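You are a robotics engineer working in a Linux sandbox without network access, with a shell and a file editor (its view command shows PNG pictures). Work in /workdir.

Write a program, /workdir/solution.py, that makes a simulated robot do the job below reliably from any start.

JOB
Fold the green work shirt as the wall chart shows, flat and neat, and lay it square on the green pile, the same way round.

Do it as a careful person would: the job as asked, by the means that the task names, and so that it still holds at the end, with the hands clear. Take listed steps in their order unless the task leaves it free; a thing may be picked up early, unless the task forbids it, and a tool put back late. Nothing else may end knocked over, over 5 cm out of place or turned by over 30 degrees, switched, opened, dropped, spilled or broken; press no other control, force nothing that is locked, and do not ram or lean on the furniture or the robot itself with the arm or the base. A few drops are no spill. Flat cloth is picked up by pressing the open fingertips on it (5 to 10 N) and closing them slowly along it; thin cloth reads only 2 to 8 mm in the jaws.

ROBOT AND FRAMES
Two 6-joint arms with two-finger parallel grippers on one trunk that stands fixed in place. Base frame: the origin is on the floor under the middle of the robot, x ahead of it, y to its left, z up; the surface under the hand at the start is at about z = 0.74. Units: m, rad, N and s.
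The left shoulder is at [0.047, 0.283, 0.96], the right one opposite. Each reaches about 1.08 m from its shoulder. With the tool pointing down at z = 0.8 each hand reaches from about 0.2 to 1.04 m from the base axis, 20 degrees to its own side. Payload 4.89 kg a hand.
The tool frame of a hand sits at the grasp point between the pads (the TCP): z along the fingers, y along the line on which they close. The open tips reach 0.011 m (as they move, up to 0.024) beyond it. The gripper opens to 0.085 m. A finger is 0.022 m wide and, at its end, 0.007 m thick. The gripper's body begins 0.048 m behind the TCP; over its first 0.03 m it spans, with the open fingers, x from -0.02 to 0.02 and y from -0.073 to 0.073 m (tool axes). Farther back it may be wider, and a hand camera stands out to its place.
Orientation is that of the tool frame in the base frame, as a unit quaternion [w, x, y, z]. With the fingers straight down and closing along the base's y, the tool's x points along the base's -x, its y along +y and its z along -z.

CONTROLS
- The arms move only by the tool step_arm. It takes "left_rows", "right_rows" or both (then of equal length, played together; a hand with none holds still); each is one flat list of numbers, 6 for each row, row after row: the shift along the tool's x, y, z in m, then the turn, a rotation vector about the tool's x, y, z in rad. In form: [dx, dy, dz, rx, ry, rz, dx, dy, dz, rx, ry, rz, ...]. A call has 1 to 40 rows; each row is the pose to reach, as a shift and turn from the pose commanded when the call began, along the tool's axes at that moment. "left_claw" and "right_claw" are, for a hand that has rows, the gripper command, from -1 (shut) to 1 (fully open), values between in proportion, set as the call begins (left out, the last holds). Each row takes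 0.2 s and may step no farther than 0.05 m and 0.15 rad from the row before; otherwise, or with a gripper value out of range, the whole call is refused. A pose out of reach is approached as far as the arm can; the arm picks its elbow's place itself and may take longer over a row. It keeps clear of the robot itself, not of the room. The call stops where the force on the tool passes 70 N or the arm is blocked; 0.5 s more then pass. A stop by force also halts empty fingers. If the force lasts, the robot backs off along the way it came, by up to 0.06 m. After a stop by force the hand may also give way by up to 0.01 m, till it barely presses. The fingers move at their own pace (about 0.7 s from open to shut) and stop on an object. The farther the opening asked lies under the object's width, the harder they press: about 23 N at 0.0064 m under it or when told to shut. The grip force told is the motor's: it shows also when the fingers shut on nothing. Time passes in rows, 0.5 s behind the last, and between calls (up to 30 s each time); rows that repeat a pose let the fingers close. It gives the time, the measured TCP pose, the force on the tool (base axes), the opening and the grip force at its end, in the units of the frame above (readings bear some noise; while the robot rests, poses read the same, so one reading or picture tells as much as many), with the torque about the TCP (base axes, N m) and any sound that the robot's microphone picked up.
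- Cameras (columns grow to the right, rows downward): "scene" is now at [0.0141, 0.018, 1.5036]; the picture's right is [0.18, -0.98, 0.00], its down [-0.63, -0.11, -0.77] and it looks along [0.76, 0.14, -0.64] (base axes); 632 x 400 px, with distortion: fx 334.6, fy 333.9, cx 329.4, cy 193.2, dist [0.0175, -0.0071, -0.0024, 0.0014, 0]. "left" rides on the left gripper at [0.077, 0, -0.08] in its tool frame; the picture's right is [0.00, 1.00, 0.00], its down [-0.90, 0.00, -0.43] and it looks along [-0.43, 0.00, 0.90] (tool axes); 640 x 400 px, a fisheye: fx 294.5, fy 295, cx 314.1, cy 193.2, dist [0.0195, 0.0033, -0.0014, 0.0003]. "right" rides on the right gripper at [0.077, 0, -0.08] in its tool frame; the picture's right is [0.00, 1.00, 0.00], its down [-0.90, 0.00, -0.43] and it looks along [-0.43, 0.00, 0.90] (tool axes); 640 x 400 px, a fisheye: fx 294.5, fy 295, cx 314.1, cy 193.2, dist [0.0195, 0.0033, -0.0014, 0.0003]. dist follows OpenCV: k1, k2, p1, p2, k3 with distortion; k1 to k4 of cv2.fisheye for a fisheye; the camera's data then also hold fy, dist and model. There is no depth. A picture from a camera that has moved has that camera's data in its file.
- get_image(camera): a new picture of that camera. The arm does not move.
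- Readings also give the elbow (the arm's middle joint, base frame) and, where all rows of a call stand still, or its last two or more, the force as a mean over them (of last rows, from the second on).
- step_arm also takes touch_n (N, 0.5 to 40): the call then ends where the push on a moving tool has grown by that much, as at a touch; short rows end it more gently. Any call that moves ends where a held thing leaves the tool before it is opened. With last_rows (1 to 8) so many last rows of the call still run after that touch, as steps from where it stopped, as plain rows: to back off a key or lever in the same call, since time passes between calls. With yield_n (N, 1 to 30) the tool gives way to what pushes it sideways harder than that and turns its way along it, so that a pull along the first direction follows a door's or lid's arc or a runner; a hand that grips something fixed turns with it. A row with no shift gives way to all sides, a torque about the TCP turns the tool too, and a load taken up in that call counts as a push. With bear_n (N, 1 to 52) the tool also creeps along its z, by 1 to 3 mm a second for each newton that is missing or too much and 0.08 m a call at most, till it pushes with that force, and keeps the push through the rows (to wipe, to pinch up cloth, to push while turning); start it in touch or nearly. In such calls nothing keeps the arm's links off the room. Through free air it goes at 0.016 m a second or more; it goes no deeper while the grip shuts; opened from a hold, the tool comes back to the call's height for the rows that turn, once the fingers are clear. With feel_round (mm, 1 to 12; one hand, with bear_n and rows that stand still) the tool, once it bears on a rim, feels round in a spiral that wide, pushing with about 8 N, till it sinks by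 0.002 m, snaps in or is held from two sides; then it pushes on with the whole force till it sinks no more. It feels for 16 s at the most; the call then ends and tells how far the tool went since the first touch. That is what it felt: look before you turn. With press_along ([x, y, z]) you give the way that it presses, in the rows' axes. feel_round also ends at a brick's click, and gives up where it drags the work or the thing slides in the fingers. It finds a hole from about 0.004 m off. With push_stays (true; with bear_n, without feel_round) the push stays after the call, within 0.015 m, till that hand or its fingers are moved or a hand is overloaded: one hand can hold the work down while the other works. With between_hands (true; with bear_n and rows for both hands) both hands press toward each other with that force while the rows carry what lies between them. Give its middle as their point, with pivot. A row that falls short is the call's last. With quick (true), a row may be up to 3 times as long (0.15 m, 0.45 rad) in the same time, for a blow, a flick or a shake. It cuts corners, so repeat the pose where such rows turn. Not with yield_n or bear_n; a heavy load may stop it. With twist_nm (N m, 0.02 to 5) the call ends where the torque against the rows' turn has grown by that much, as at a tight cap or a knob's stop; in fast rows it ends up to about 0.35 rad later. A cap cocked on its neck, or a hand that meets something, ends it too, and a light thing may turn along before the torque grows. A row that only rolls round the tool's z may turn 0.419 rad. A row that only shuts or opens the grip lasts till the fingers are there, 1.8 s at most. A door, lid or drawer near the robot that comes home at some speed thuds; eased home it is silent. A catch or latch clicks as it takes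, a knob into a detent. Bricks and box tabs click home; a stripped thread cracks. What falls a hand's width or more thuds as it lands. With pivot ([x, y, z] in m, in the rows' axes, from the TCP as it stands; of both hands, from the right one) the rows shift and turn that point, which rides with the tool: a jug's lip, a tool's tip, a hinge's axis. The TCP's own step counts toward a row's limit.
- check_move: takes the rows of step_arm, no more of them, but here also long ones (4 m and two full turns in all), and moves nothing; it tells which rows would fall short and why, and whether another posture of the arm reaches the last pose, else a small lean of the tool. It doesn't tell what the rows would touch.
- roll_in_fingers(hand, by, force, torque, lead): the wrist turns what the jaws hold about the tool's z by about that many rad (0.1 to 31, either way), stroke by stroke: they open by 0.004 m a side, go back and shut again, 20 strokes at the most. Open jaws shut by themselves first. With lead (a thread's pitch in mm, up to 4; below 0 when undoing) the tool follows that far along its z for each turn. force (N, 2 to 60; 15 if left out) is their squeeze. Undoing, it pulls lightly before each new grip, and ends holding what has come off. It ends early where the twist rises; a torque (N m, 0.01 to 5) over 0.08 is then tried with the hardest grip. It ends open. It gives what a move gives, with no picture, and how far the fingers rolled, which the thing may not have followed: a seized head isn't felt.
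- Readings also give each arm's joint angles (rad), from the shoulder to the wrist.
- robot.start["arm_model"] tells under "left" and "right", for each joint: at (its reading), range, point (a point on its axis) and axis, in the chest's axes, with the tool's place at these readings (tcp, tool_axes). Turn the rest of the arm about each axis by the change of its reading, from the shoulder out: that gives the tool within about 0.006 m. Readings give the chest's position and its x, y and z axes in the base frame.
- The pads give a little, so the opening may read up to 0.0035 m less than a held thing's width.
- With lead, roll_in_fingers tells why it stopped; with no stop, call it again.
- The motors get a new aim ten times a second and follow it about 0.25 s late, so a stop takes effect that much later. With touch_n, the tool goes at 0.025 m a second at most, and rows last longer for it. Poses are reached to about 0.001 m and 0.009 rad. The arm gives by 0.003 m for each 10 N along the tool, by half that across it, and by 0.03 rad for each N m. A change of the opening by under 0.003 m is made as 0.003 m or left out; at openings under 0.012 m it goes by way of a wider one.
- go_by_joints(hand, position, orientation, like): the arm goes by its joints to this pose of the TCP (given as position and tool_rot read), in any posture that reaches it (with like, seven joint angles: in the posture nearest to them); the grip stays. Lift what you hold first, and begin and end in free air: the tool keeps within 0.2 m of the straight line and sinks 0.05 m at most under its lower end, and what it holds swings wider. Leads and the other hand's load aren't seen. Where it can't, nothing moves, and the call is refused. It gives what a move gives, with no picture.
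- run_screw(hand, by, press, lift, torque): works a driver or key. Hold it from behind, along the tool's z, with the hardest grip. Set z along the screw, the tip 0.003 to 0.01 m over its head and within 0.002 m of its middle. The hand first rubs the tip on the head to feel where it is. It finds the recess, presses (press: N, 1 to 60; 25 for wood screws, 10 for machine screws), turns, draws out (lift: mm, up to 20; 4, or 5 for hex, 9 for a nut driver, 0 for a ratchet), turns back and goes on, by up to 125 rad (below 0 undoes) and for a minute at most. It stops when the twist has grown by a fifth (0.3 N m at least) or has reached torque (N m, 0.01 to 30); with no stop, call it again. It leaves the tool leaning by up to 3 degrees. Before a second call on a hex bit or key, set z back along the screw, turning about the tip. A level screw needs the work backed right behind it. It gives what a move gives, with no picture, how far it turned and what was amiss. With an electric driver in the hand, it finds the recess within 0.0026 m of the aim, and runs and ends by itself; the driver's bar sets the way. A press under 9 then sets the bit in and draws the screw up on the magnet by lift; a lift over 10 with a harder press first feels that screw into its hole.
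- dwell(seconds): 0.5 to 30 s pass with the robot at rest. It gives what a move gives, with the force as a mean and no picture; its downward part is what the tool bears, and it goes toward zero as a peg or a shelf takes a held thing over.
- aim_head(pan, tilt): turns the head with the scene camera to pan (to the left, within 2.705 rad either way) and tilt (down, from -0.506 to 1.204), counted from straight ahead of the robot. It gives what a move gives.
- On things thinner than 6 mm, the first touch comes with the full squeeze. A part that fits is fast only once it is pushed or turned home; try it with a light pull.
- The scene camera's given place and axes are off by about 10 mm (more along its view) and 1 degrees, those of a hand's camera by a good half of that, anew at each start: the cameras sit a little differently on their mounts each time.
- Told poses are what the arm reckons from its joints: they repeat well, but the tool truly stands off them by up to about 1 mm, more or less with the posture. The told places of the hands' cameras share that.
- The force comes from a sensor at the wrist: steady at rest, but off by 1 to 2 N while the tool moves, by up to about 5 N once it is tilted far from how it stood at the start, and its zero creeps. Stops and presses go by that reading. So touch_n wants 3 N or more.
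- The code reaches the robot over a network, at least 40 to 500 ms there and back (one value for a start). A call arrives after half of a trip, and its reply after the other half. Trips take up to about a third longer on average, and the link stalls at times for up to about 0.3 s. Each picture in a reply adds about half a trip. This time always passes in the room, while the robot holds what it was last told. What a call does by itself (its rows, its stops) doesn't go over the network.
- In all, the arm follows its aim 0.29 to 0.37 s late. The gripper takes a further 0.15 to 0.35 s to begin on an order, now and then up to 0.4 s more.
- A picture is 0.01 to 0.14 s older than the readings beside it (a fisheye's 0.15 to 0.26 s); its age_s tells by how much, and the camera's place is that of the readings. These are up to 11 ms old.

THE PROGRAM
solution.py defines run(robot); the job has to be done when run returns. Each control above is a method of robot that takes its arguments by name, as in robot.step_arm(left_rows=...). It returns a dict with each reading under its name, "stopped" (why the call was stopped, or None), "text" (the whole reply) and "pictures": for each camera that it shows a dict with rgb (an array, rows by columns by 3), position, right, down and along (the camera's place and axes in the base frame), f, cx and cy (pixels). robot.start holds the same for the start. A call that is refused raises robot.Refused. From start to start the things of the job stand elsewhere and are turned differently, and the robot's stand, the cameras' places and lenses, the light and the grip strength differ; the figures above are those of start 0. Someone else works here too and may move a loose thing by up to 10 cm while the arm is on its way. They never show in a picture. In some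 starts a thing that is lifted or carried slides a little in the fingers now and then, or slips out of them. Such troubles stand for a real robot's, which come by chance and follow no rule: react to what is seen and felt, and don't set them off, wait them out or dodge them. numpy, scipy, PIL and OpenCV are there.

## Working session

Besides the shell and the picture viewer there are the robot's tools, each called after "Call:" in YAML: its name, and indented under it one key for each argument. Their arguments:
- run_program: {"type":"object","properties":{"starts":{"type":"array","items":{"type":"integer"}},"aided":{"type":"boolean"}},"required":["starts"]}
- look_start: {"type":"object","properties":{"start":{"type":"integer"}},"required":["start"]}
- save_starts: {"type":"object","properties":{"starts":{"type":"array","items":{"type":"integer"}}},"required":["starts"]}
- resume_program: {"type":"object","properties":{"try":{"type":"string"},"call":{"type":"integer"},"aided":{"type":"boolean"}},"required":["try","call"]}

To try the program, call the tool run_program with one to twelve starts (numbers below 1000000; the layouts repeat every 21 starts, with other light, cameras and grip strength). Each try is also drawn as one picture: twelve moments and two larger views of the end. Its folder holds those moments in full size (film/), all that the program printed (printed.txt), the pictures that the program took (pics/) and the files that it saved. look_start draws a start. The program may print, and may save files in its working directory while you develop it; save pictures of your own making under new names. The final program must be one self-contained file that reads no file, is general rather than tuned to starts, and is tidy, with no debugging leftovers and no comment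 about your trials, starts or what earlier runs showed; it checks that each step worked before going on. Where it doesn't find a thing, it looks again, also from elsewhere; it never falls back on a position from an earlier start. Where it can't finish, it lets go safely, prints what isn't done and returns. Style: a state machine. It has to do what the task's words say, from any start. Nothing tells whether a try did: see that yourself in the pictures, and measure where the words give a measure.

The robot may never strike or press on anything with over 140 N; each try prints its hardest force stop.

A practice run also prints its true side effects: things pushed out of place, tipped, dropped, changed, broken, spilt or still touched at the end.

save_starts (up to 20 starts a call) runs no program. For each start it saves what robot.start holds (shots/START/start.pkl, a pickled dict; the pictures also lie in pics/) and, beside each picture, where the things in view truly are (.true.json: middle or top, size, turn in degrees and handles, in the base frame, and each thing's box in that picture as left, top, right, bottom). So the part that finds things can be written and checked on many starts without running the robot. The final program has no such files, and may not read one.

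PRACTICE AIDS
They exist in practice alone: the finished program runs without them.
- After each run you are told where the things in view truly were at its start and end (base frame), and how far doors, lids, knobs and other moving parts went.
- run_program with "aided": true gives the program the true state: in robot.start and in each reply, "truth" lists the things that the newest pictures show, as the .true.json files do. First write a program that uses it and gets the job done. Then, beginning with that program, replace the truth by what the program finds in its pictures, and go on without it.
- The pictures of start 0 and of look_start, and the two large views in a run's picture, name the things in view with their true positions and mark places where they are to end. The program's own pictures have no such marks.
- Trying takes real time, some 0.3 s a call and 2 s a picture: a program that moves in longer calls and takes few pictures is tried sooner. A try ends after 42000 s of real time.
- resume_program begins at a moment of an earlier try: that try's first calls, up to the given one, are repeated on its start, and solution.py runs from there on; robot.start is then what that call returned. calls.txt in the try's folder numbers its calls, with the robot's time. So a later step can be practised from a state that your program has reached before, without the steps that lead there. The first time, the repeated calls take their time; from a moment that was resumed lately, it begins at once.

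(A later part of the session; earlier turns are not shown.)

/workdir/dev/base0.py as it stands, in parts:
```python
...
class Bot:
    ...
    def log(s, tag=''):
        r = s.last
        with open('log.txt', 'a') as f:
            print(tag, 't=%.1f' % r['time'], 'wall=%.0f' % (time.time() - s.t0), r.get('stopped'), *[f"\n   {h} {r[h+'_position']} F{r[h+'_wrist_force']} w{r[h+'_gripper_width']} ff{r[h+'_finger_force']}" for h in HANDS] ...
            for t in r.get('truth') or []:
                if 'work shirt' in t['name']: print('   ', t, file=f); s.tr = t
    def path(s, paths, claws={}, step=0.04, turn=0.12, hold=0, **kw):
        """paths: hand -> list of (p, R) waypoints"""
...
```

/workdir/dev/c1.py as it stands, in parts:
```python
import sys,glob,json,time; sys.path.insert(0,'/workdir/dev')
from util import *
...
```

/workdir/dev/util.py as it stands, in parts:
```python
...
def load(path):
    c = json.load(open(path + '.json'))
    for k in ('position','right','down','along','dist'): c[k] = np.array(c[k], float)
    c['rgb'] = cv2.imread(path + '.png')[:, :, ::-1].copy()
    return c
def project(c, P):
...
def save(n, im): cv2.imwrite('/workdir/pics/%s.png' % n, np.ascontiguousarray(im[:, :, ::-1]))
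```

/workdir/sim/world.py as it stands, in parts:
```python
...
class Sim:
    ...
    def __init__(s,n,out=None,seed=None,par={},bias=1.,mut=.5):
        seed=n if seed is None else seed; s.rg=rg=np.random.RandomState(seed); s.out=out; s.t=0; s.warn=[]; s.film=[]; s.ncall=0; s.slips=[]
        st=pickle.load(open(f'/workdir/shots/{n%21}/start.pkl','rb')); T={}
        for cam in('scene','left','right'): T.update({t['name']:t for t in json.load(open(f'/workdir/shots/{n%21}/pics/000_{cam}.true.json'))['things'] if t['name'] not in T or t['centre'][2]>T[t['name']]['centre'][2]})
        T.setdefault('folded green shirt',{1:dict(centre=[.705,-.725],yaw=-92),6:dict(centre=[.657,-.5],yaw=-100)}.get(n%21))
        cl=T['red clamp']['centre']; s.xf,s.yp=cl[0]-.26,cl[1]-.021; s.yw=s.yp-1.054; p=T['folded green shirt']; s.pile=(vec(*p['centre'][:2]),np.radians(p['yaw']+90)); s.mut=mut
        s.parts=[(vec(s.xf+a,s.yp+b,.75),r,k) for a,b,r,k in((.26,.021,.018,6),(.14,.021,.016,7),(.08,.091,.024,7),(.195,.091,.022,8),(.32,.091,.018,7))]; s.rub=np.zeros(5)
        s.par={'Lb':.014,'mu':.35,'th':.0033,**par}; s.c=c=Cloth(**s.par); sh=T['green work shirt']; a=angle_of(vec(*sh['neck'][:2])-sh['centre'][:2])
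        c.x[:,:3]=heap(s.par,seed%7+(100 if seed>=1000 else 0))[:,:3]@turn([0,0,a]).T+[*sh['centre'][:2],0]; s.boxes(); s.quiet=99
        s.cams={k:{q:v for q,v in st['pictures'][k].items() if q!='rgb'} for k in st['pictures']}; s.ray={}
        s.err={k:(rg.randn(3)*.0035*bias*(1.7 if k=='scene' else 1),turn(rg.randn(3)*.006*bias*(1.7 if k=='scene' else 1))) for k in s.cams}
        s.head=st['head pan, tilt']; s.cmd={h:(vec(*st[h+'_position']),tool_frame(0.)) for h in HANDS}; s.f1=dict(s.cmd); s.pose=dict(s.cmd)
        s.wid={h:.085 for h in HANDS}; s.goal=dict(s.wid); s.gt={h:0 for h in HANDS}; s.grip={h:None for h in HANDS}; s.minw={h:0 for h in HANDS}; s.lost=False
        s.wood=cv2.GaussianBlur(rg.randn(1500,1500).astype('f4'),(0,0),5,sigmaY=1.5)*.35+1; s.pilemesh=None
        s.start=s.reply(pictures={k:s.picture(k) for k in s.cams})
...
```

View /workdir/pics/b.png

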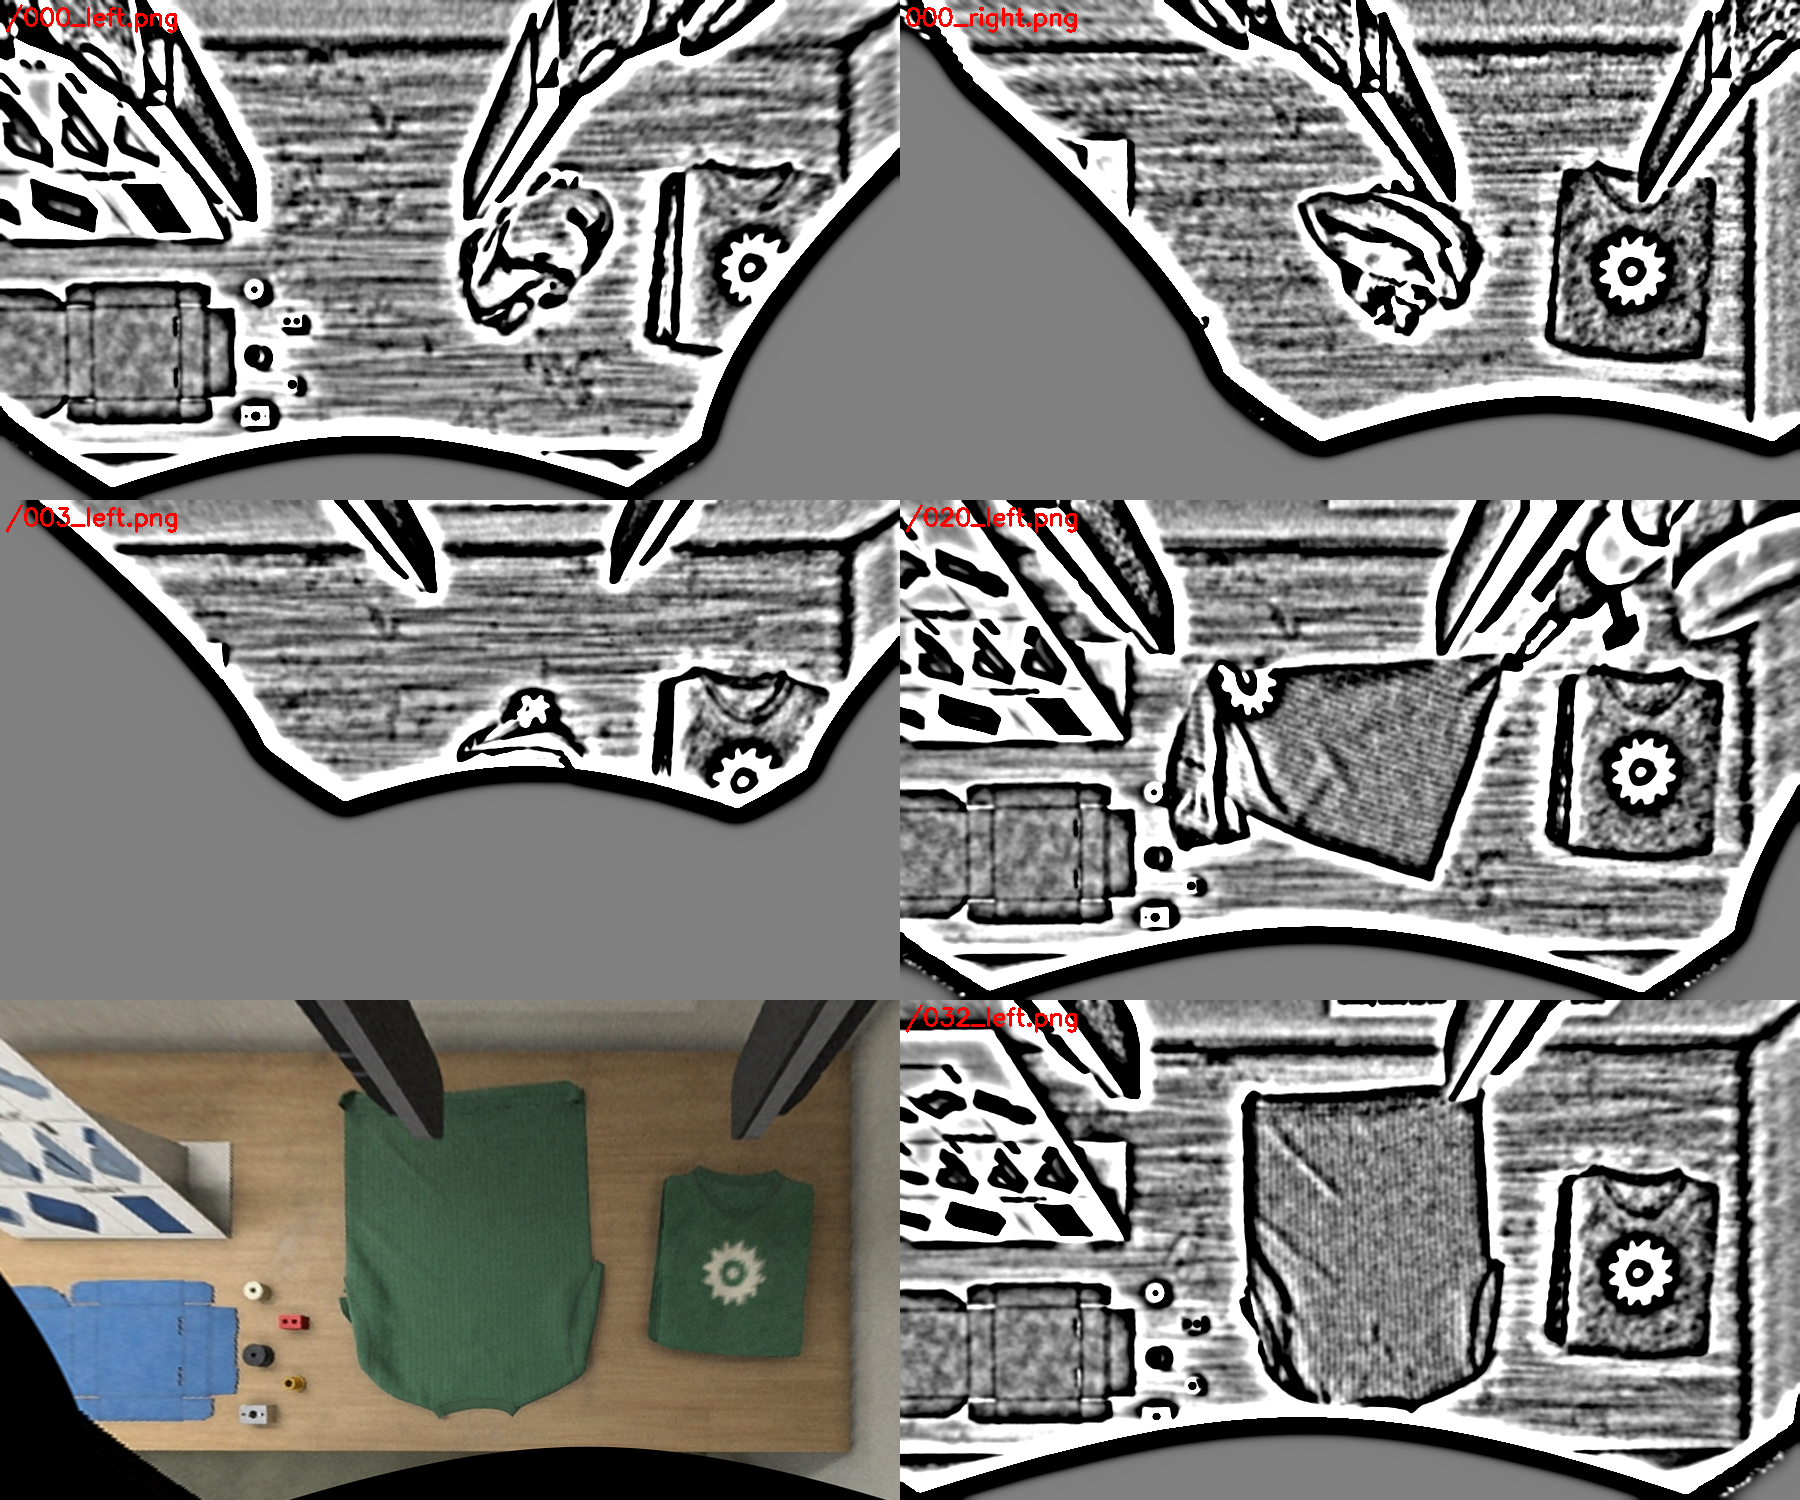

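```bash
cd /workdir; python - <<'E'
import re,ast,numpy as np
for n,g in zip((0,6,14,3,7,15,4,10,16,5,13,19),(0,0,0,1,1,1,2,2,2,3,3,3)):
    L=open(f'runs/005_start{n}/log.txt').read().split('\n'); E=[]
    for i,l in enumerate(L):
        if l and l[0]!=' ' and 't=' in l:
            H=[(ast.literal_eval(re.search(r'\[.*?\]',L[i+k]).group(0))[2],ast.literal_eval(re.search(r'F(\[.*?\])',L[i+k]).group(1))[2],float(re.search(r' w([.\d]+)',L[i+k]).group(1))*1000,float(re.search(r'ff(-?[.\d]+)',L[i+k]).group(1))) for k in(1,2)]
            E.append((l.split()[0],float(re.search(r't=([.\d]+)',l).group(1)),H))
    for j,e in enumerate(E):
        if e[0]=='shut':
            for k in(0,1):
                if E[j-1][2][k][2]>25 and e[2][k][2]<25: print('g%d'%g,n,'dt %.1f'%(e[1]-E[j-1][1]),'at z%.4f F%.1f'%E[j-1][2][k][:2],'| shut z%.4f F%.1f w%.1f ff%.1f'%e[2][k],'| next w%.1f ff%.1f'%E[j+1][2][k][2:])
E
```

```text
g0 0 dt 2.5 at z0.7691 F5.2 | shut z0.7709 F7.4 w7.6 ff13.7 | next w6.4 ff10.6
g0 0 dt 3.0 at z0.7664 F1.5 | shut z0.7670 F7.2 w7.2 ff15.9 | next w6.0 ff13.3
g0 0 dt 2.0 at z0.9199 F0.5 | shut z0.9177 F0.6 w0.0 ff17.5 | next w0.0 ff17.9
g0 6 dt 2.7 at z0.7689 F4.8 | shut z0.7708 F6.7 w6.4 ff17.3 | next w5.2 ff30.1
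g0 6 dt 3.0 at z0.7665 F0.6 | shut z0.7670 F6.6 w3.5 ff29.6 | next w3.5 ff29.9
g0 6 dt 5.8 at z0.7667 F0.8 | shut z0.7667 F6.0 w5.5 ff2.6 | next w3.5 ff29.8
g0 6 dt 5.9 at z0.7700 F9.3 | shut z0.7739 F6.5 w6.7 ff15.6 | next w0.0 ff24.2
g0 6 dt 5.9 at z0.7670 F1.6 | shut z0.7685 F6.8 w8.4 ff22.0 | next w8.1 ff20.9
g0 14 dt 2.7 at z0.7690 F4.8 | shut z0.7708 F8.4 w7.6 ff16.0 | next w6.8 ff13.7
g0 14 dt 4.5 at z0.7672 F0.7 | shut z0.7664 F5.3 w2.4 ff28.9 | next w2.4 ff28.6
g0 14 dt 5.9 at z0.7653 F1.2 | shut z0.7665 F6.2 w4.4 ff5.8 | next w4.4 ff5.6
g0 14 dt 5.8 at z0.7694 F9.4 | shut z0.7722 F6.5 w2.8 ff11.4 | next w0.0 ff0.1
g0 14 dt 5.8 at z0.7673 F3.4 | shut z0.7693 F7.3 w6.0 ff20.3 | next w6.0 ff19.1
g1 3 dt 3.2 at z0.7679 F9.0 | shut z0.7701 F7.1 w6.8 ff15.9 | next w6.0 ff14.2
g1 3 dt 1.9 at z0.7651 F1.5 | shut z0.7666 F5.6 w3.2 ff5.8 | next w2.9 ff4.8
g1 3 dt 3.6 at z0.7650 F3.9 | shut z0.7673 F5.4 w3.6 ff24.2 | next w3.6 ff24.9
g1 3 dt 6.8 at z0.7677 F5.6 | shut z0.7705 F8.7 w6.8 ff12.2 | next w2.3 ff25.1
g1 3 dt 6.8 at z0.7661 F5.2 | shut z0.7685 F7.7 w6.8 ff17.6 | next w0.0 ff0.0
g1 7 dt 6.4 at z0.7677 F7.7 | shut z0.7704 F6.9 w6.9 ff16.1 | next w6.0 ff14.8
g1 7 dt 2.3 at z0.7660 F2.8 | shut z0.7684 F6.2 w5.1 ff5.3 | next w2.7 ff35.6
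g1 7 dt 1.7 at z0.7661 F-0.4 | shut z0.7667 F0.1 w2.7 ff35.0 | next w2.7 ff35.1
g1 7 dt 2.8 at z0.7683 F8.6 | shut z0.7717 F9.3 w7.5 ff24.5 | next w0.0 ff27.6
g1 7 dt 2.8 at z0.7682 F6.3 | shut z0.7700 F8.3 w7.2 ff21.3 | next w0.0 ff28.1
g1 15 dt 3.7 at z0.7672 F6.1 | shut z0.7689 F6.3 w6.0 ff22.6 | next w5.6 ff21.8
g1 15 dt 2.0 at z0.7644 F1.4 | shut z0.7664 F4.4 w6.4 ff2.9 | next w3.6 ff29.2
g1 15 dt 2.6 at z0.7663 F0.5 | shut z0.7669 F1.3 w2.9 ff29.0 | next w2.9 ff29.0
g1 15 dt 6.8 at z0.7678 F7.2 | shut z0.7690 F5.7 w3.6 ff8.4 | next w0.0 ff23.0
g1 15 dt 6.8 at z0.7670 F5.4 | shut z0.7689 F6.4 w7.2 ff11.4 | next w6.0 ff7.6
g2 4 dt 6.6 at z0.7684 F6.6 | shut z0.7713 F7.9 w8.0 ff12.9 | next w7.3 ff9.5
g2 4 dt 2.7 at z0.7664 F3.3 | shut z0.7683 F7.4 w7.3 ff19.2 | next w7.3 ff18.9
g2 4 dt 1.9 at z0.7654 F1.0 | shut z0.7669 F4.2 w7.3 ff2.7 | next w2.8 ff24.2
g2 10 dt 6.8 at z0.7673 F5.9 | shut z0.7688 F5.7 w7.7 ff11.2 | next w7.3 ff8.8
g2 10 dt 6.8 at z0.7681 F10.0 | shut z0.7713 F11.0 w7.9 ff11.0 | next w7.3 ff9.0
g2 10 dt 2.0 at z0.9271 F0.1 | shut z0.9276 F0.3 w0.0 ff17.7 | next w0.0 ff17.6
g2 16 dt 6.6 at z0.7667 F5.2 | shut z0.7682 F5.7 w6.8 ff12.2 | next w6.5 ff11.9
g2 16 dt 2.4 at z0.7649 F2.4 | shut z0.7671 F5.3 w4.8 ff3.4 | next w4.8 ff2.7
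g2 16 dt 2.4 at z0.7657 F0.0 | shut z0.7658 F1.7 w4.1 ff4.9 | next w3.6 ff4.6
g2 16 dt 1.8 at z0.7664 F1.0 | shut z0.7683 F4.8 w6.5 ff15.7 | next w2.7 ff24.7
g2 16 dt 1.8 at z0.7688 F10.9 | shut z0.7717 F8.0 w5.6 ff11.7 | next w4.4 ff24.6
g3 5 dt 2.5 at z0.7708 F10.4 | shut z0.7711 F7.0 w4.8 ff29.9 | next w4.3 ff30.1
g3 5 dt 6.6 at z0.7678 F5.4 | shut z0.7676 F2.8 w1.6 ff1.7 | next w0.8 ff0.0
g3 5 dt 1.9 at z0.7743 F27.4 | shut z0.7773 F12.7 w3.2 ff4.0 | next w0.0 ff24.2
g3 13 dt 3.8 at z0.7707 F8.9 | shut z0.7711 F6.2 w4.5 ff43.3 | next w4.0 ff43.6
g3 13 dt 6.6 at z0.7673 F5.4 | shut z0.7677 F3.2 w2.0 ff1.3 | next w0.0 ff35.5
g3 19 dt 3.3 at z0.7691 F8.4 | shut z0.7691 F3.6 w4.8 ff43.3 | next w4.8 ff42.6
g3 19 dt 2.9 at z0.7667 F2.6 | shut z0.7671 F2.0 w1.1 ff43.1 | next w0.9 ff42.7
g3 19 dt 1.9 at z0.7678 F1.0 | shut z0.7673 F1.2 w2.4 ff14.0 | next w2.4 ff13.4
g3 19 dt 6.7 at z0.7674 F3.9 | shut z0.7676 F4.6 w2.9 ff9.6 | next w2.4 ff8.6
g3 19 dt 6.7 at z0.7675 F4.5 | shut z0.7682 F5.0 w4.0 ff43.3 | next w4.0 ff43.2
```

```bash
cd /workdir; cat > dev/c2.py <<'E'
import sys,glob,json,time; sys.path.insert(0,'/workdir/dev')
from util import *
LAY="0:.34,.43; 1:.39,.08; 2:.29,.08; 3:.29,.38; 4:.24,.43; 5:.19,.38; 6:.34,.33; 7:.24,.48; 8:.19,.38; 9:.44,.03; 10:.19,.38; 11:.39,.18; 12:.29,.18; 13:.29,.38; 14:.24,.33; 15:.29,.38; 16:.34,.33; 17:.19,.38; 18:.34,.43; 19:.34,.33; 20:.24,.33"
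LAY={int(s.split(':')[0]):eval(s.split(':')[1]) for s in LAY.split(';')}
im=np.zeros((800,1600,3),'u1'); rg=np.random.RandomState(0)
for n in range(23):
  xf,yp=LAY[n%21]
  for cam in('left','right'):
    c=load(f'shots/{n}/pics/000_{cam}'); f=np.log(cv2.GaussianBlur(c['rgb'],(0,0),1.).astype('f4')+2); T={t['name']:t for t in json.load(open(f'shots/{n}/pics/000_{cam}.true.json'))['things']}
    def samp(lo,hi,N=150):
        P=rg.uniform(lo,hi,(N,3)); u,v=project(c,P); k=(u>0)&(u<639)&(v>0)&(v<399)&(np.hypot(u-320,v-200)<300); q=f[v[k].astype(int),u[k].astype(int)]; return q
    W=np.vstack([samp([xf+.03,yp-.55,.74],[xf+.15,yp-.05,.74]),samp([xf+.03,yp-.15,.74],[xf+.5,yp-.05,.74])]); ref=np.median(W,0) if len(W)>10 else None
    if ref is None: continue
    print(n,cam,np.round([ref[0]-ref[1],ref[1]-ref[2],np.exp(ref[1])],2),end=' | ')
    S=[(W,(255,160,60)),(samp([xf+.8,yp-1,.76],[xf+.8,yp,.8]),(150,150,150)),(samp([xf,yp-1.054,.76],[xf+.7,yp-1.054,.85]),(90,90,255)),(samp([xf-.1,yp-.8,.74],[xf-.04,yp,.74]),(255,0,255)),(samp([xf+.1,yp-1.03,.74],[xf+.75,yp-1.0,.74]),(255,0,0))]
    if 'folded green shirt' in T:
        p=np.array(T['folded green shirt']['centre']); p[2]=.779; S+=[(samp(p-[.1,.1,0],p+[.1,.1,0]),(0,255,0))]; q=samp(p-[.04,.04,0],p+[.04,.04,0]); S+=[(q[q[:,1]>=np.percentile(q[:,1],60)],(255,255,255))] if len(q)>10 else []
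    for q,col in S:
        for off,r in((0,np.zeros(3)),(800,ref)):
            d=q-r; x=((d[:,0]-d[:,1])*500+(450 if not off else 650)).astype(int); y=(-(d[:,1]-d[:,2])*700+(600 if not off else 300)).astype(int); k=(x>=0)&(x<799)&(y>=0)&(y<799); im[y[k],x[k]+off]=col
for t in np.arange(-1.2,1,.1):
    for off,x0,y0 in((0,450,600),(800,650,300)):
        if 0<=x0+t*500<800: cv2.putText(im,'%.1f'%t,(int(off+x0+t*500)-10,790),0,.4,(255,255,0))
        cv2.putText(im,'%.1f'%t,(off,int(y0-t*700)),0,.4,(255,255,0))
save('b',cv2.dilate(im,np.ones((2,2))))
E
python dev/c2.py
```

```text
0 left [  0.22   0.25 183.  ] | 0 right [  0.22   0.23 156.  ] | 1 left [  0.2    0.27 173.  ] | 1 right [1.20e-01 2.10e-01 1.93e+02] | 2 left [  0.24   0.33 134.  ] | 2 right [  0.18   0.25 142.  ] | 3 left [  0.19   0.3  146.  ] | 3 right [  0.23   0.31 142.5 ] | 4 left [  0.18   0.25 143.  ] | 4 right [  0.17   0.23 129.  ] | 5 left [  0.23   0.26 143.  ] | 5 right [  0.22   0.23 129.  ] | 6 left [  0.22   0.34 144.  ] | 6 right [  0.22   0.29 156.  ] | 7 left [  0.2    0.22 163.  ] | 7 right [  0.18   0.18 179.  ] | 8 left [  0.2    0.24 151.  ] | 8 right [1.60e-01 2.00e-01 1.87e+02] | 9 left [  0.19   0.28 151.  ] | 9 right [1.40e-01 2.10e-01 1.65e+02] | 10 left [  0.18   0.27 144.  ] | 10 right [1.300e-01 1.900e-01 1.605e+02] | 11 left [  0.22   0.34 117.  ] | 11 right [  0.18   0.28 179.  ] | 12 left [  0.2    0.32 155.  ] | 12 right [  0.18   0.27 167.  ] | 13 left [1.30e-01 2.10e-01 1.78e+02] | 13 right [  0.2    0.21 172.  ] | 14 left [  0.19   0.21 168.  ] | 14 right [1.80e-01 1.50e-01 1.83e+02] | 15 left [  0.22   0.32 133.  ] | 15 right [  0.16   0.24 149.  ] | 16 left [  0.18   0.24 162.  ] | 16 right [  0.14   0.2  131.  ] | 17 left [1.50e-01 2.00e-01 1.72e+02] | 17 right [1.40e-01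 1.90e-01 1.58e+02] | 18 left [  0.2    0.28 134.  ] | 18 right [  0.19   0.26 142.  ] | 19 left [  0.18   0.3  147.  ] | 19 right [  0.18   0.24 151.  ] | 20 left [  0.2    0.32 133.  ] | 20 right [ -0.26   0.21 112.  ] | 21 left [  0.16   0.22 126.5 ] | 21 right [1.10e-01 1.70e-01 1.84e+02] | 22 left [  0.22   0.32 129.  ] | 22 right [  0.19   0.27 127.  ] | 
```

```bash
cd /workdir && ls -la . src sim dev && cat src/s1_geom.py
```

```text
.:
total 48
drwxr-xr-x  9 agent agent  4096 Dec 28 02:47 .
drwxr-xr-x 22 root  root   4096 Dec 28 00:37 ..
drwxr-xr-x  2 agent agent  4096 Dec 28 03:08 dev
drwxr-xr-x  2 agent agent  4096 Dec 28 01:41 pics
drwxr-xr-x 18 agent agent  4096 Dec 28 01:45 runs
drwxr-xr-x 26 agent agent  4096 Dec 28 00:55 shots
drwxr-xr-x  2 agent agent  4096 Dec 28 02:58 sim
-rw-r--r--  1 agent agent 11771 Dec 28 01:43 solution.py
drwxr-xr-x  2 agent agent  4096 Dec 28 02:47 src
drwxr-xr-x  3 agent agent  4096 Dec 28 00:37 start0

dev:
total 72
drwxr-xr-x 2 agent agent 4096 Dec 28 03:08 .
drwxr-xr-x 9 agent agent 4096 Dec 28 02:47 ..
-rw-r--r-- 1 agent agent 2934 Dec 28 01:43 base0.py
-rw-r--r-- 1 agent agent  647 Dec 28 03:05 c1.py
-rw-r--r-- 1 agent agent 2244 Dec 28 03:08 c2.py
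-rw-r--r-- 1 agent agent  754 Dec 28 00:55 e1.py
-rw-r--r-- 1 agent agent 3578 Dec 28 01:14 e2.py
-rw-r--r-- 1 agent agent 5854 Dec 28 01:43 e3.py
-rw-r--r-- 1 agent agent 1794 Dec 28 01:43 fake0.py
-rw-r--r-- 1 agent agent 1634 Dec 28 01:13 kin0.py
-rw-r--r-- 1 agent agent  659 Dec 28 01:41 mont.py
-rw-r--r-- 1 agent agent  882 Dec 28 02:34 o1.py
-rw-r--r-- 1 agent agent  340 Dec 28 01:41 short.py
-rw-r--r-- 1 agent agent 1072 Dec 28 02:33 short2.py
-rw-r--r-- 1 agent agent  480 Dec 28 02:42 t.py
-rw-r--r-- 1 agent agent 1699 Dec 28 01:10 util.py
-rw-r--r-- 1 agent agent 1349 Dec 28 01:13 vis0.py

sim:
total 72
drwxr-xr-x 2 agent agent  4096 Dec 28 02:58 .
drwxr-xr-x 9 agent agent  4096 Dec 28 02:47 ..
-rw-r--r-- 1 agent agent  3390 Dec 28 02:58 cloth.py
-rw-r--r-- 1 agent agent  8932 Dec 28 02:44 jit.py
-rw-r--r-- 1 agent agent  5700 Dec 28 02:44 kern.py
-rw-r--r-- 1 agent agent 19015 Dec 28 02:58 world.py
-rw-r--r-- 1 agent agent  1782 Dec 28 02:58 x0.py
-rw-r--r-- 1 agent agent  2284 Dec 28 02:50 x1.py
-rw-r--r-- 1 agent agent  2100 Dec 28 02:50 x2.py
-rw-r--r-- 1 agent agent  2112 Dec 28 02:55 x3.py
-rw-r--r-- 1 agent agent  1060 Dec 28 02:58 x4.py

src:
total 28
drwxr-xr-x 2 agent agent 4096 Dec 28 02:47 .
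drwxr-xr-x 9 agent agent 4096 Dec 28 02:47 ..
-rw-r--r-- 1 agent agent 4774 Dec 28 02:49 s1_geom.py
-rw-r--r-- 1 agent agent 9709 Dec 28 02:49 s3_motion.py
"""Fold the green work shirt as the wall chart shows and lay it square on the green pile."""
import itertools

import cv2
import numpy as np
from scipy.optimize import least_squares
from scipy.spatial.transform import Rotation

LEFT, RIGHT = 'left', 'right'
HANDS = (LEFT, RIGHT)
SIDE = {LEFT: 1.0, RIGHT: -1.0}
OTHER = {LEFT: RIGHT, RIGHT: LEFT}
TABLE = 0.74


# ---------------------------------------------------------------- geometry

def vec(*values):
    return np.array(values, float)


def norm(v):
    return float(np.linalg.norm(v))


def unit(v):
    return np.asarray(v, float) / (norm(v) + 1e-12)


def heading(angle):
    return vec(np.cos(angle), np.sin(angle))


def angle_of(v):
    return float(np.arctan2(v[1], v[0]))


def left_of(v):
    return vec(-v[1], v[0])


def wrap(angle, period=2 * np.pi):
    return (angle + period / 2) % period - period / 2


def above(xy, height):
    """The point that lies a given height over a place on the table."""
    return vec(xy[0], xy[1], TABLE + height)


def turn(rotation_vector):
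    return Rotation.from_rotvec(rotation_vector).as_matrix()


def turn_between(a, b):
    return Rotation.from_matrix(a.T @ b).as_rotvec()


def tool_frame(yaw, lean=(0.0, 0.0)):
    """Fingers down, turned by yaw, then leant so that they point along the level vector lean (rad)."""
    lean = np.asarray(lean, float)
    axis = np.stack([lean[..., 1], -lean[..., 0], 0 * lean[..., 0]], -1)
    c, s = np.cos(yaw), np.sin(yaw)
    return turn(axis) @ np.array([[-c, -s, 0], [-s, c, 0], [0, 0, -1]])


# ---------------------------------------------------------------- the arms

UPPER_ARM, FOREARM, WRIST, TOOL, WRIST_OFFSET = 0.425, 0.392, 0.100, 0.242, 0.134
STRETCH = 0.806
BALL_RADII = vec(0.06, 0.06, 0.065, 0.065, 0.05, 0.045, 0.045, 0.05, 0.05, 0.05, 0.05,
                 0.05, 0.045, 0.042, 0.04, 0.024, 0.024, 0.027, 0.012)


def arm_base(hand):
    return vec(0.06, 0.42 * SIDE[hand], 0.96)


def span(hand, point):
    """Level distance of a point from the arm's base."""
    return norm(np.asarray(point)[:2] - arm_base(hand)[:2])


def arm_shape(hand, position, frames):
    """For several tool frames at one place: balls that cover the arm, its stretch and two wrist angles."""
    s, base, up = SIDE[hand], arm_base(hand), vec(0, 0, 1)
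    x, y, z = frames[:, :, 0], frames[:, :, 1], frames[:, :, 2]
    hub = position - TOOL * z
    w = hub - base
    r = np.sqrt(np.maximum(w[:, 0] ** 2 + w[:, 1] ** 2 - WRIST_OFFSET ** 2, 1e-6))
    azimuth = np.arctan2(w[:, 1], w[:, 0]) + s * np.arctan2(WRIST_OFFSET, r)
    out = np.stack([np.cos(azimuth), np.sin(azimuth), 0 * r], 1)
    inner = s * np.stack([out[:, 1], -out[:, 0], 0 * r], 1)
    pitch = np.arctan2((z * out).sum(1), -z[:, 2])
    link = out * np.cos(pitch)[:, None] + up * np.sin(pitch)[:, None]
    a, b = r - WRIST * np.cos(pitch), w[:, 2] - WRIST * np.sin(pitch)
    stretch = np.hypot(a, b)
    bend = np.arccos(np.clip((stretch ** 2 - UPPER_ARM ** 2 - FOREARM ** 2) / (2 * UPPER_ARM * FOREARM), -1, 1))
    lift = np.arctan2(a, b) - np.arctan2(FOREARM * np.sin(bend), UPPER_ARM + FOREARM * np.cos(bend))
    elbow = base + UPPER_ARM * (out * np.sin(lift)[:, None] + up * np.cos(lift)[:, None])
    knuckle = hub - WRIST * link
    wrist = knuckle - WRIST_OFFSET * inner
    sideways = (z * inner).sum(1)
    roll = np.arctan2(-(x * np.cross(z, link)).sum(1), -(x * link).sum(1))
    balls = [base + 0.137 * inner + t * (elbow - base) for t in (0.3, 0.65, 1)]
    balls += [elbow + t * (wrist - elbow) for t in (0, 0.25, 0.5, 0.75, 1)]
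    balls += [(wrist + knuckle) / 2, knuckle, hub - 0.02 * z, hub + 0.04 * z]
    balls += [position - d * z for d in (0.15, 0.11, 0.075)]
    balls += [position - 0.055 * z + d * y for d in (-0.04, 0.04)]
    balls += [position + 0.085 * x - 0.09 * z, position - 0.01 * z]
    return np.stack(balls, 1), stretch, sideways, roll


class Room:
    """The table's edges, the walls and the strip that is free to work on."""

    def __init__(self):
        self.front, self.back, self.wall = 0.0, 2.0, -2.0
        self.left, self.right, self.tall = 2.0, -2.0, 2.0

    def clearance(self, points):
        """Distance of points from the table, what stands on it, the walls and the robot's own stand."""
        x, y, z = points[..., 0], points[..., 1], points[..., 2]
        floor = TABLE + 0.04 * (y < self.right + 0.03) + 0.025 * (y > self.left - 0.03)
        sign = np.stack([self.tall - y, self.front + 0.4 - x, z - TABLE - 0.23])
        stand = np.stack([x - 0.17, z - 0.8])
        return np.min([z - floor, self.back - x, y - self.wall, np.hypot(x, y) - 0.1,
                       np.linalg.norm(np.maximum(sign, 0), axis=0),
                       np.linalg.norm(np.maximum(stand, 0), axis=0)], axis=0)
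```

```bash
cd /workdir && cat src/s3_motion.py
```

```text
# ---------------------------------------------------------------- motion

class Trouble(Exception):
    """A step did not come out as it should."""


class Aim:
    """A waypoint: where the TCP goes, its yaw, the lean wished for and the way it may lean otherwise."""

    def __init__(self, position, yaw, lean=(0.0, 0.0), level=False):
        self.position, self.yaw, self.lean, self.level = np.asarray(position, float), yaw, vec(*lean), level

    def turned(self, angle):
        return Aim(self.position, self.yaw + angle, self.lean, self.level)


LEANS = np.array([(0.0, 0.0)] + [size * heading(a) for size in np.arange(0.12, 1.5, 0.12)
                                 for a in np.linspace(0, 2 * np.pi, 8 + 2 * int(size * 14), endpoint=False)])


class Arms:
    """Plans and plays the moves of both arms, clear of the room and of each other."""

    def __init__(self, robot, room):
        self.robot, self.room, self.state = robot, room, dict(robot.start)
        self.position, self.frame, self.yaw, self.lean, self.opening = {}, {}, {}, {}, {}
        for hand in HANDS:
            self.read_pose(hand)
            self.opening[hand] = self.width(hand)

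    def read_pose(self, hand):
        w, x, y, z = self.state[hand + '_tool_rot']
        frame = Rotation.from_quat([x, y, z, w]).as_matrix()
        lean = unit(frame[:2, 2]) * np.arccos(np.clip(-frame[2, 2], -1, 1))
        yaw = angle_of(-(turn([-lean[1], lean[0], 0]) @ frame)[:, 0])
        last = self.yaw.get(hand, 0.0)
        self.position[hand], self.frame[hand] = vec(*self.state[hand + '_position']), frame
        self.yaw[hand], self.lean[hand] = last + wrap(yaw - last), lean

    def width(self, hand):
        return self.state[hand + '_gripper_width']

    def force(self, hand):
        return vec(*self.state[hand + '_wrist_force'])

    def holds(self, hand):
        return 0.0008 < self.width(hand) < 0.03

    def balls(self, hand):
        return arm_shape(hand, self.position[hand], self.frame[hand][None])[0][0]

    def best_lean(self, hand, aim, others, previous=None):
        """The lean that suits a waypoint best: (lean, the arm's balls, shortfall in m, cost)."""
        if aim.level:
            leans = np.arange(-1.0, 1.01, 0.05)[:, None] * heading(aim.yaw)
        else:
            leans = np.vstack([LEANS, aim.lean])
        balls, stretch, sideways, roll = arm_shape(hand, aim.position, tool_frame(aim.yaw, leans))
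        gap = self.room.clearance(balls[:, :-1]) - BALL_RADII[:-1]
        short = np.maximum(stretch - STRETCH, 0) * 3 + np.maximum(0.27 - stretch, 0) + np.maximum(-gap.min(1), 0)
        unwound = roll + 2 * np.pi * np.round((angle_of(aim.position - arm_base(hand)) - aim.yaw - roll) / (2 * np.pi))
        short += 0.2 * np.maximum(abs(sideways) - 0.88, 0) + 0.1 * np.maximum(abs(unwound) - 2.98, 0)
        crowding = np.maximum(0.015 - gap.min(1), 0)
        if others is not None:
            squares = (balls ** 2).sum(2)[:, :, None] + (others ** 2).sum(1) - 2 * balls @ others.T
            apart = (np.sqrt(np.maximum(squares, 0)) - BALL_RADII[:, None] - BALL_RADII).min((1, 2))
            short += np.maximum(0.015 - apart, 0)
            crowding += 0.5 * np.maximum(0.05 - apart, 0)
        cost = 200 * short + 12 * crowding + 8 * np.maximum(stretch - 0.78, 0) + ((leans - aim.lean) ** 2).sum(1)
        if previous is not None:
            cost += 0.3 * ((leans - previous) ** 2).sum(1)
        best = np.argmin(cost)
        return leans[best], balls[best], short[best], cost[best]

    def settle(self, aims, previous=None):
        """Leans for the hands at one waypoint each: (leans, shortfall, cost)."""
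        balls = {hand: None if hand in aims else self.balls(hand) for hand in HANDS}
        order = list(aims) * 2
        found = {}
        for hand in order[:2 * len(aims) - 1]:
            found[hand] = self.best_lean(hand, aims[hand], balls[OTHER[hand]], previous and previous[hand])
            balls[hand] = found[hand][1]
        return ({hand: f[0] for hand, f in found.items()},
                sum(f[2] for f in found.values()), sum(f[3] for f in found.values()))

    def move(self, paths, opening=None, speed=0.4, rest=0, wait=0, **options):
        """Take the hands through their waypoints together, after wait and before rest still rows."""
        track = {hand: [(self.position[hand], self.yaw[hand], self.lean[hand])] * (1 + wait) for hand in paths}
        step, swing = speed * 0.2, 0.14 if options else 0.36
        for aims in zip(*paths.values()):
            aims = dict(zip(paths, aims))
            begin = {hand: track[hand][-1] for hand in paths}
            legs = int(np.ceil(max(max(norm(aim.position - begin[hand][0]) / 0.2, abs(aim.yaw - begin[hand][1]), 0.01)
                                   for hand, aim in aims.items())))
            for leg in range(1, legs + 1):
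                t = leg / legs
                now = {hand: Aim(begin[hand][0] * (1 - t) + aim.position * t, begin[hand][1] * (1 - t) + aim.yaw * t,
                                 aim.lean * t, aim.level and leg == legs) for hand, aim in aims.items()}
                last = {hand: track[hand][-1] for hand in paths}
                leans = self.settle(now, {hand: last[hand][2] for hand in paths})[0]
                ends = {hand: (now[hand].position, now[hand].yaw, leans[hand]) for hand in paths}
                rows = max(max(norm(ends[hand][0] - last[hand][0]) / step,
                               np.hypot(ends[hand][1] - last[hand][1], norm(ends[hand][2] - last[hand][2])) / swing)
                           for hand in paths)
                rows = max(1, int(np.ceil(rows - 0.03)))
                for hand in paths:
                    track[hand] += [tuple(a + (b - a) * row / rows for a, b in zip(last[hand], ends[hand]))
                                    for row in range(1, rows + 1)]
        self.play({hand: track[hand][1:] + track[hand][-1:] * rest for hand in paths}, opening or {}, options)

    def play(self, track, opening, options):
        for first in range(0, len(next(iter(track.values()))), 40):
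            call, quick = dict(options), False
            for hand, poses in track.items():
                origin, frame = self.position[hand], self.frame[hand]
                rows = np.array([np.r_[frame.T @ (p - origin), turn_between(frame, tool_frame(yaw, lean))]
                                 for p, yaw, lean in poses[first:first + 40]])
                steps = np.diff(np.vstack([np.zeros(6), rows]), axis=0).reshape(-1, 2, 3)
                quick |= bool((np.linalg.norm(steps, axis=2) > [0.049, 0.148]).any())
                call[hand + '_rows'] = rows.ravel().tolist()
                if hand in opening:
                    call[hand + '_claw'] = float(np.clip(opening[hand] / 0.0425 - 1, -1, 1))
            if quick:
                call['quick'] = True
            self.state.update(self.robot.step_arm(**call))
            self.opening.update(opening)
            astray = False
            for hand, poses in track.items():
                position, yaw, lean = poses[first:first + 40][-1]
                self.yaw[hand] = yaw
                astray |= norm(vec(*self.state[hand + '_position']) - position) > 0.025
                if options or astray or self.state['stopped']:
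                    self.read_pose(hand)
                else:
                    self.position[hand], self.lean[hand], self.frame[hand] = position, lean, tool_frame(yaw, lean)
            if (astray or self.state['stopped']) and not options:
                raise Trouble(self.state['stopped'] or 'a hand fell short of its aim')

    def here(self, hand, shift=(0.0, 0.0, 0.0)):
        return Aim(self.position[hand] + shift, self.yaw[hand], self.lean[hand])

    def choose_yaws(self, paths):
        """Half turns of the hands make no difference to a pinch: pick those that suit these waypoints."""
        choices = []
        for hand, path in paths.items():
            first = wrap(path[0].yaw - self.yaw[hand], np.pi) + self.yaw[hand] - path[0].yaw
            scored = []
            for extra in first + np.pi * np.arange(-2, 3):
                if abs(path[0].yaw + extra - angle_of(path[0].position - arm_base(hand))) < 3.6:
                    cost = sum(self.best_lean(hand, aim.turned(extra), None)[3] for aim in path)
                    scored.append((cost + 0.04 * abs(path[0].yaw + extra - self.yaw[hand]), extra))
            choices.append(sorted(scored)[:2])
        best = None
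        for choice in itertools.product(*choices):
            extras = {hand: extra for hand, (_, extra) in zip(paths, choice)}
            results = [self.settle({hand: aim.turned(extras[hand]) for hand, aim in zip(paths, aims)})
                       for aims in zip(*paths.values())]
            cost = sum(r[2] for r in results) + sum(0.04 * abs(paths[hand][0].yaw + extra - self.yaw[hand])
                                                    for hand, extra in extras.items())
            if best is None or cost < best[0]:
                best = cost, max(r[1] for r in results), extras
        return best

    def pinch(self, spots, opening=0.045):
        """Press the open fingertips on the cloth at these waypoints and shut them."""
        def over(aim, height):
            return Aim(aim.position + [0, 0, height], aim.yaw, aim.lean, level=True)
        self.move({hand: [over(aim, 0.09), over(aim, 0.025), over(aim, 0.006)] for hand, aim in spots.items()},
                  {hand: opening for hand in spots}, speed=0.55)
        still = {hand: [(self.position[hand], self.yaw[hand], self.lean[hand])] for hand in spots}
        self.play(still, {hand: 0.0 for hand in spots}, dict(bear_n=6.5))
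```

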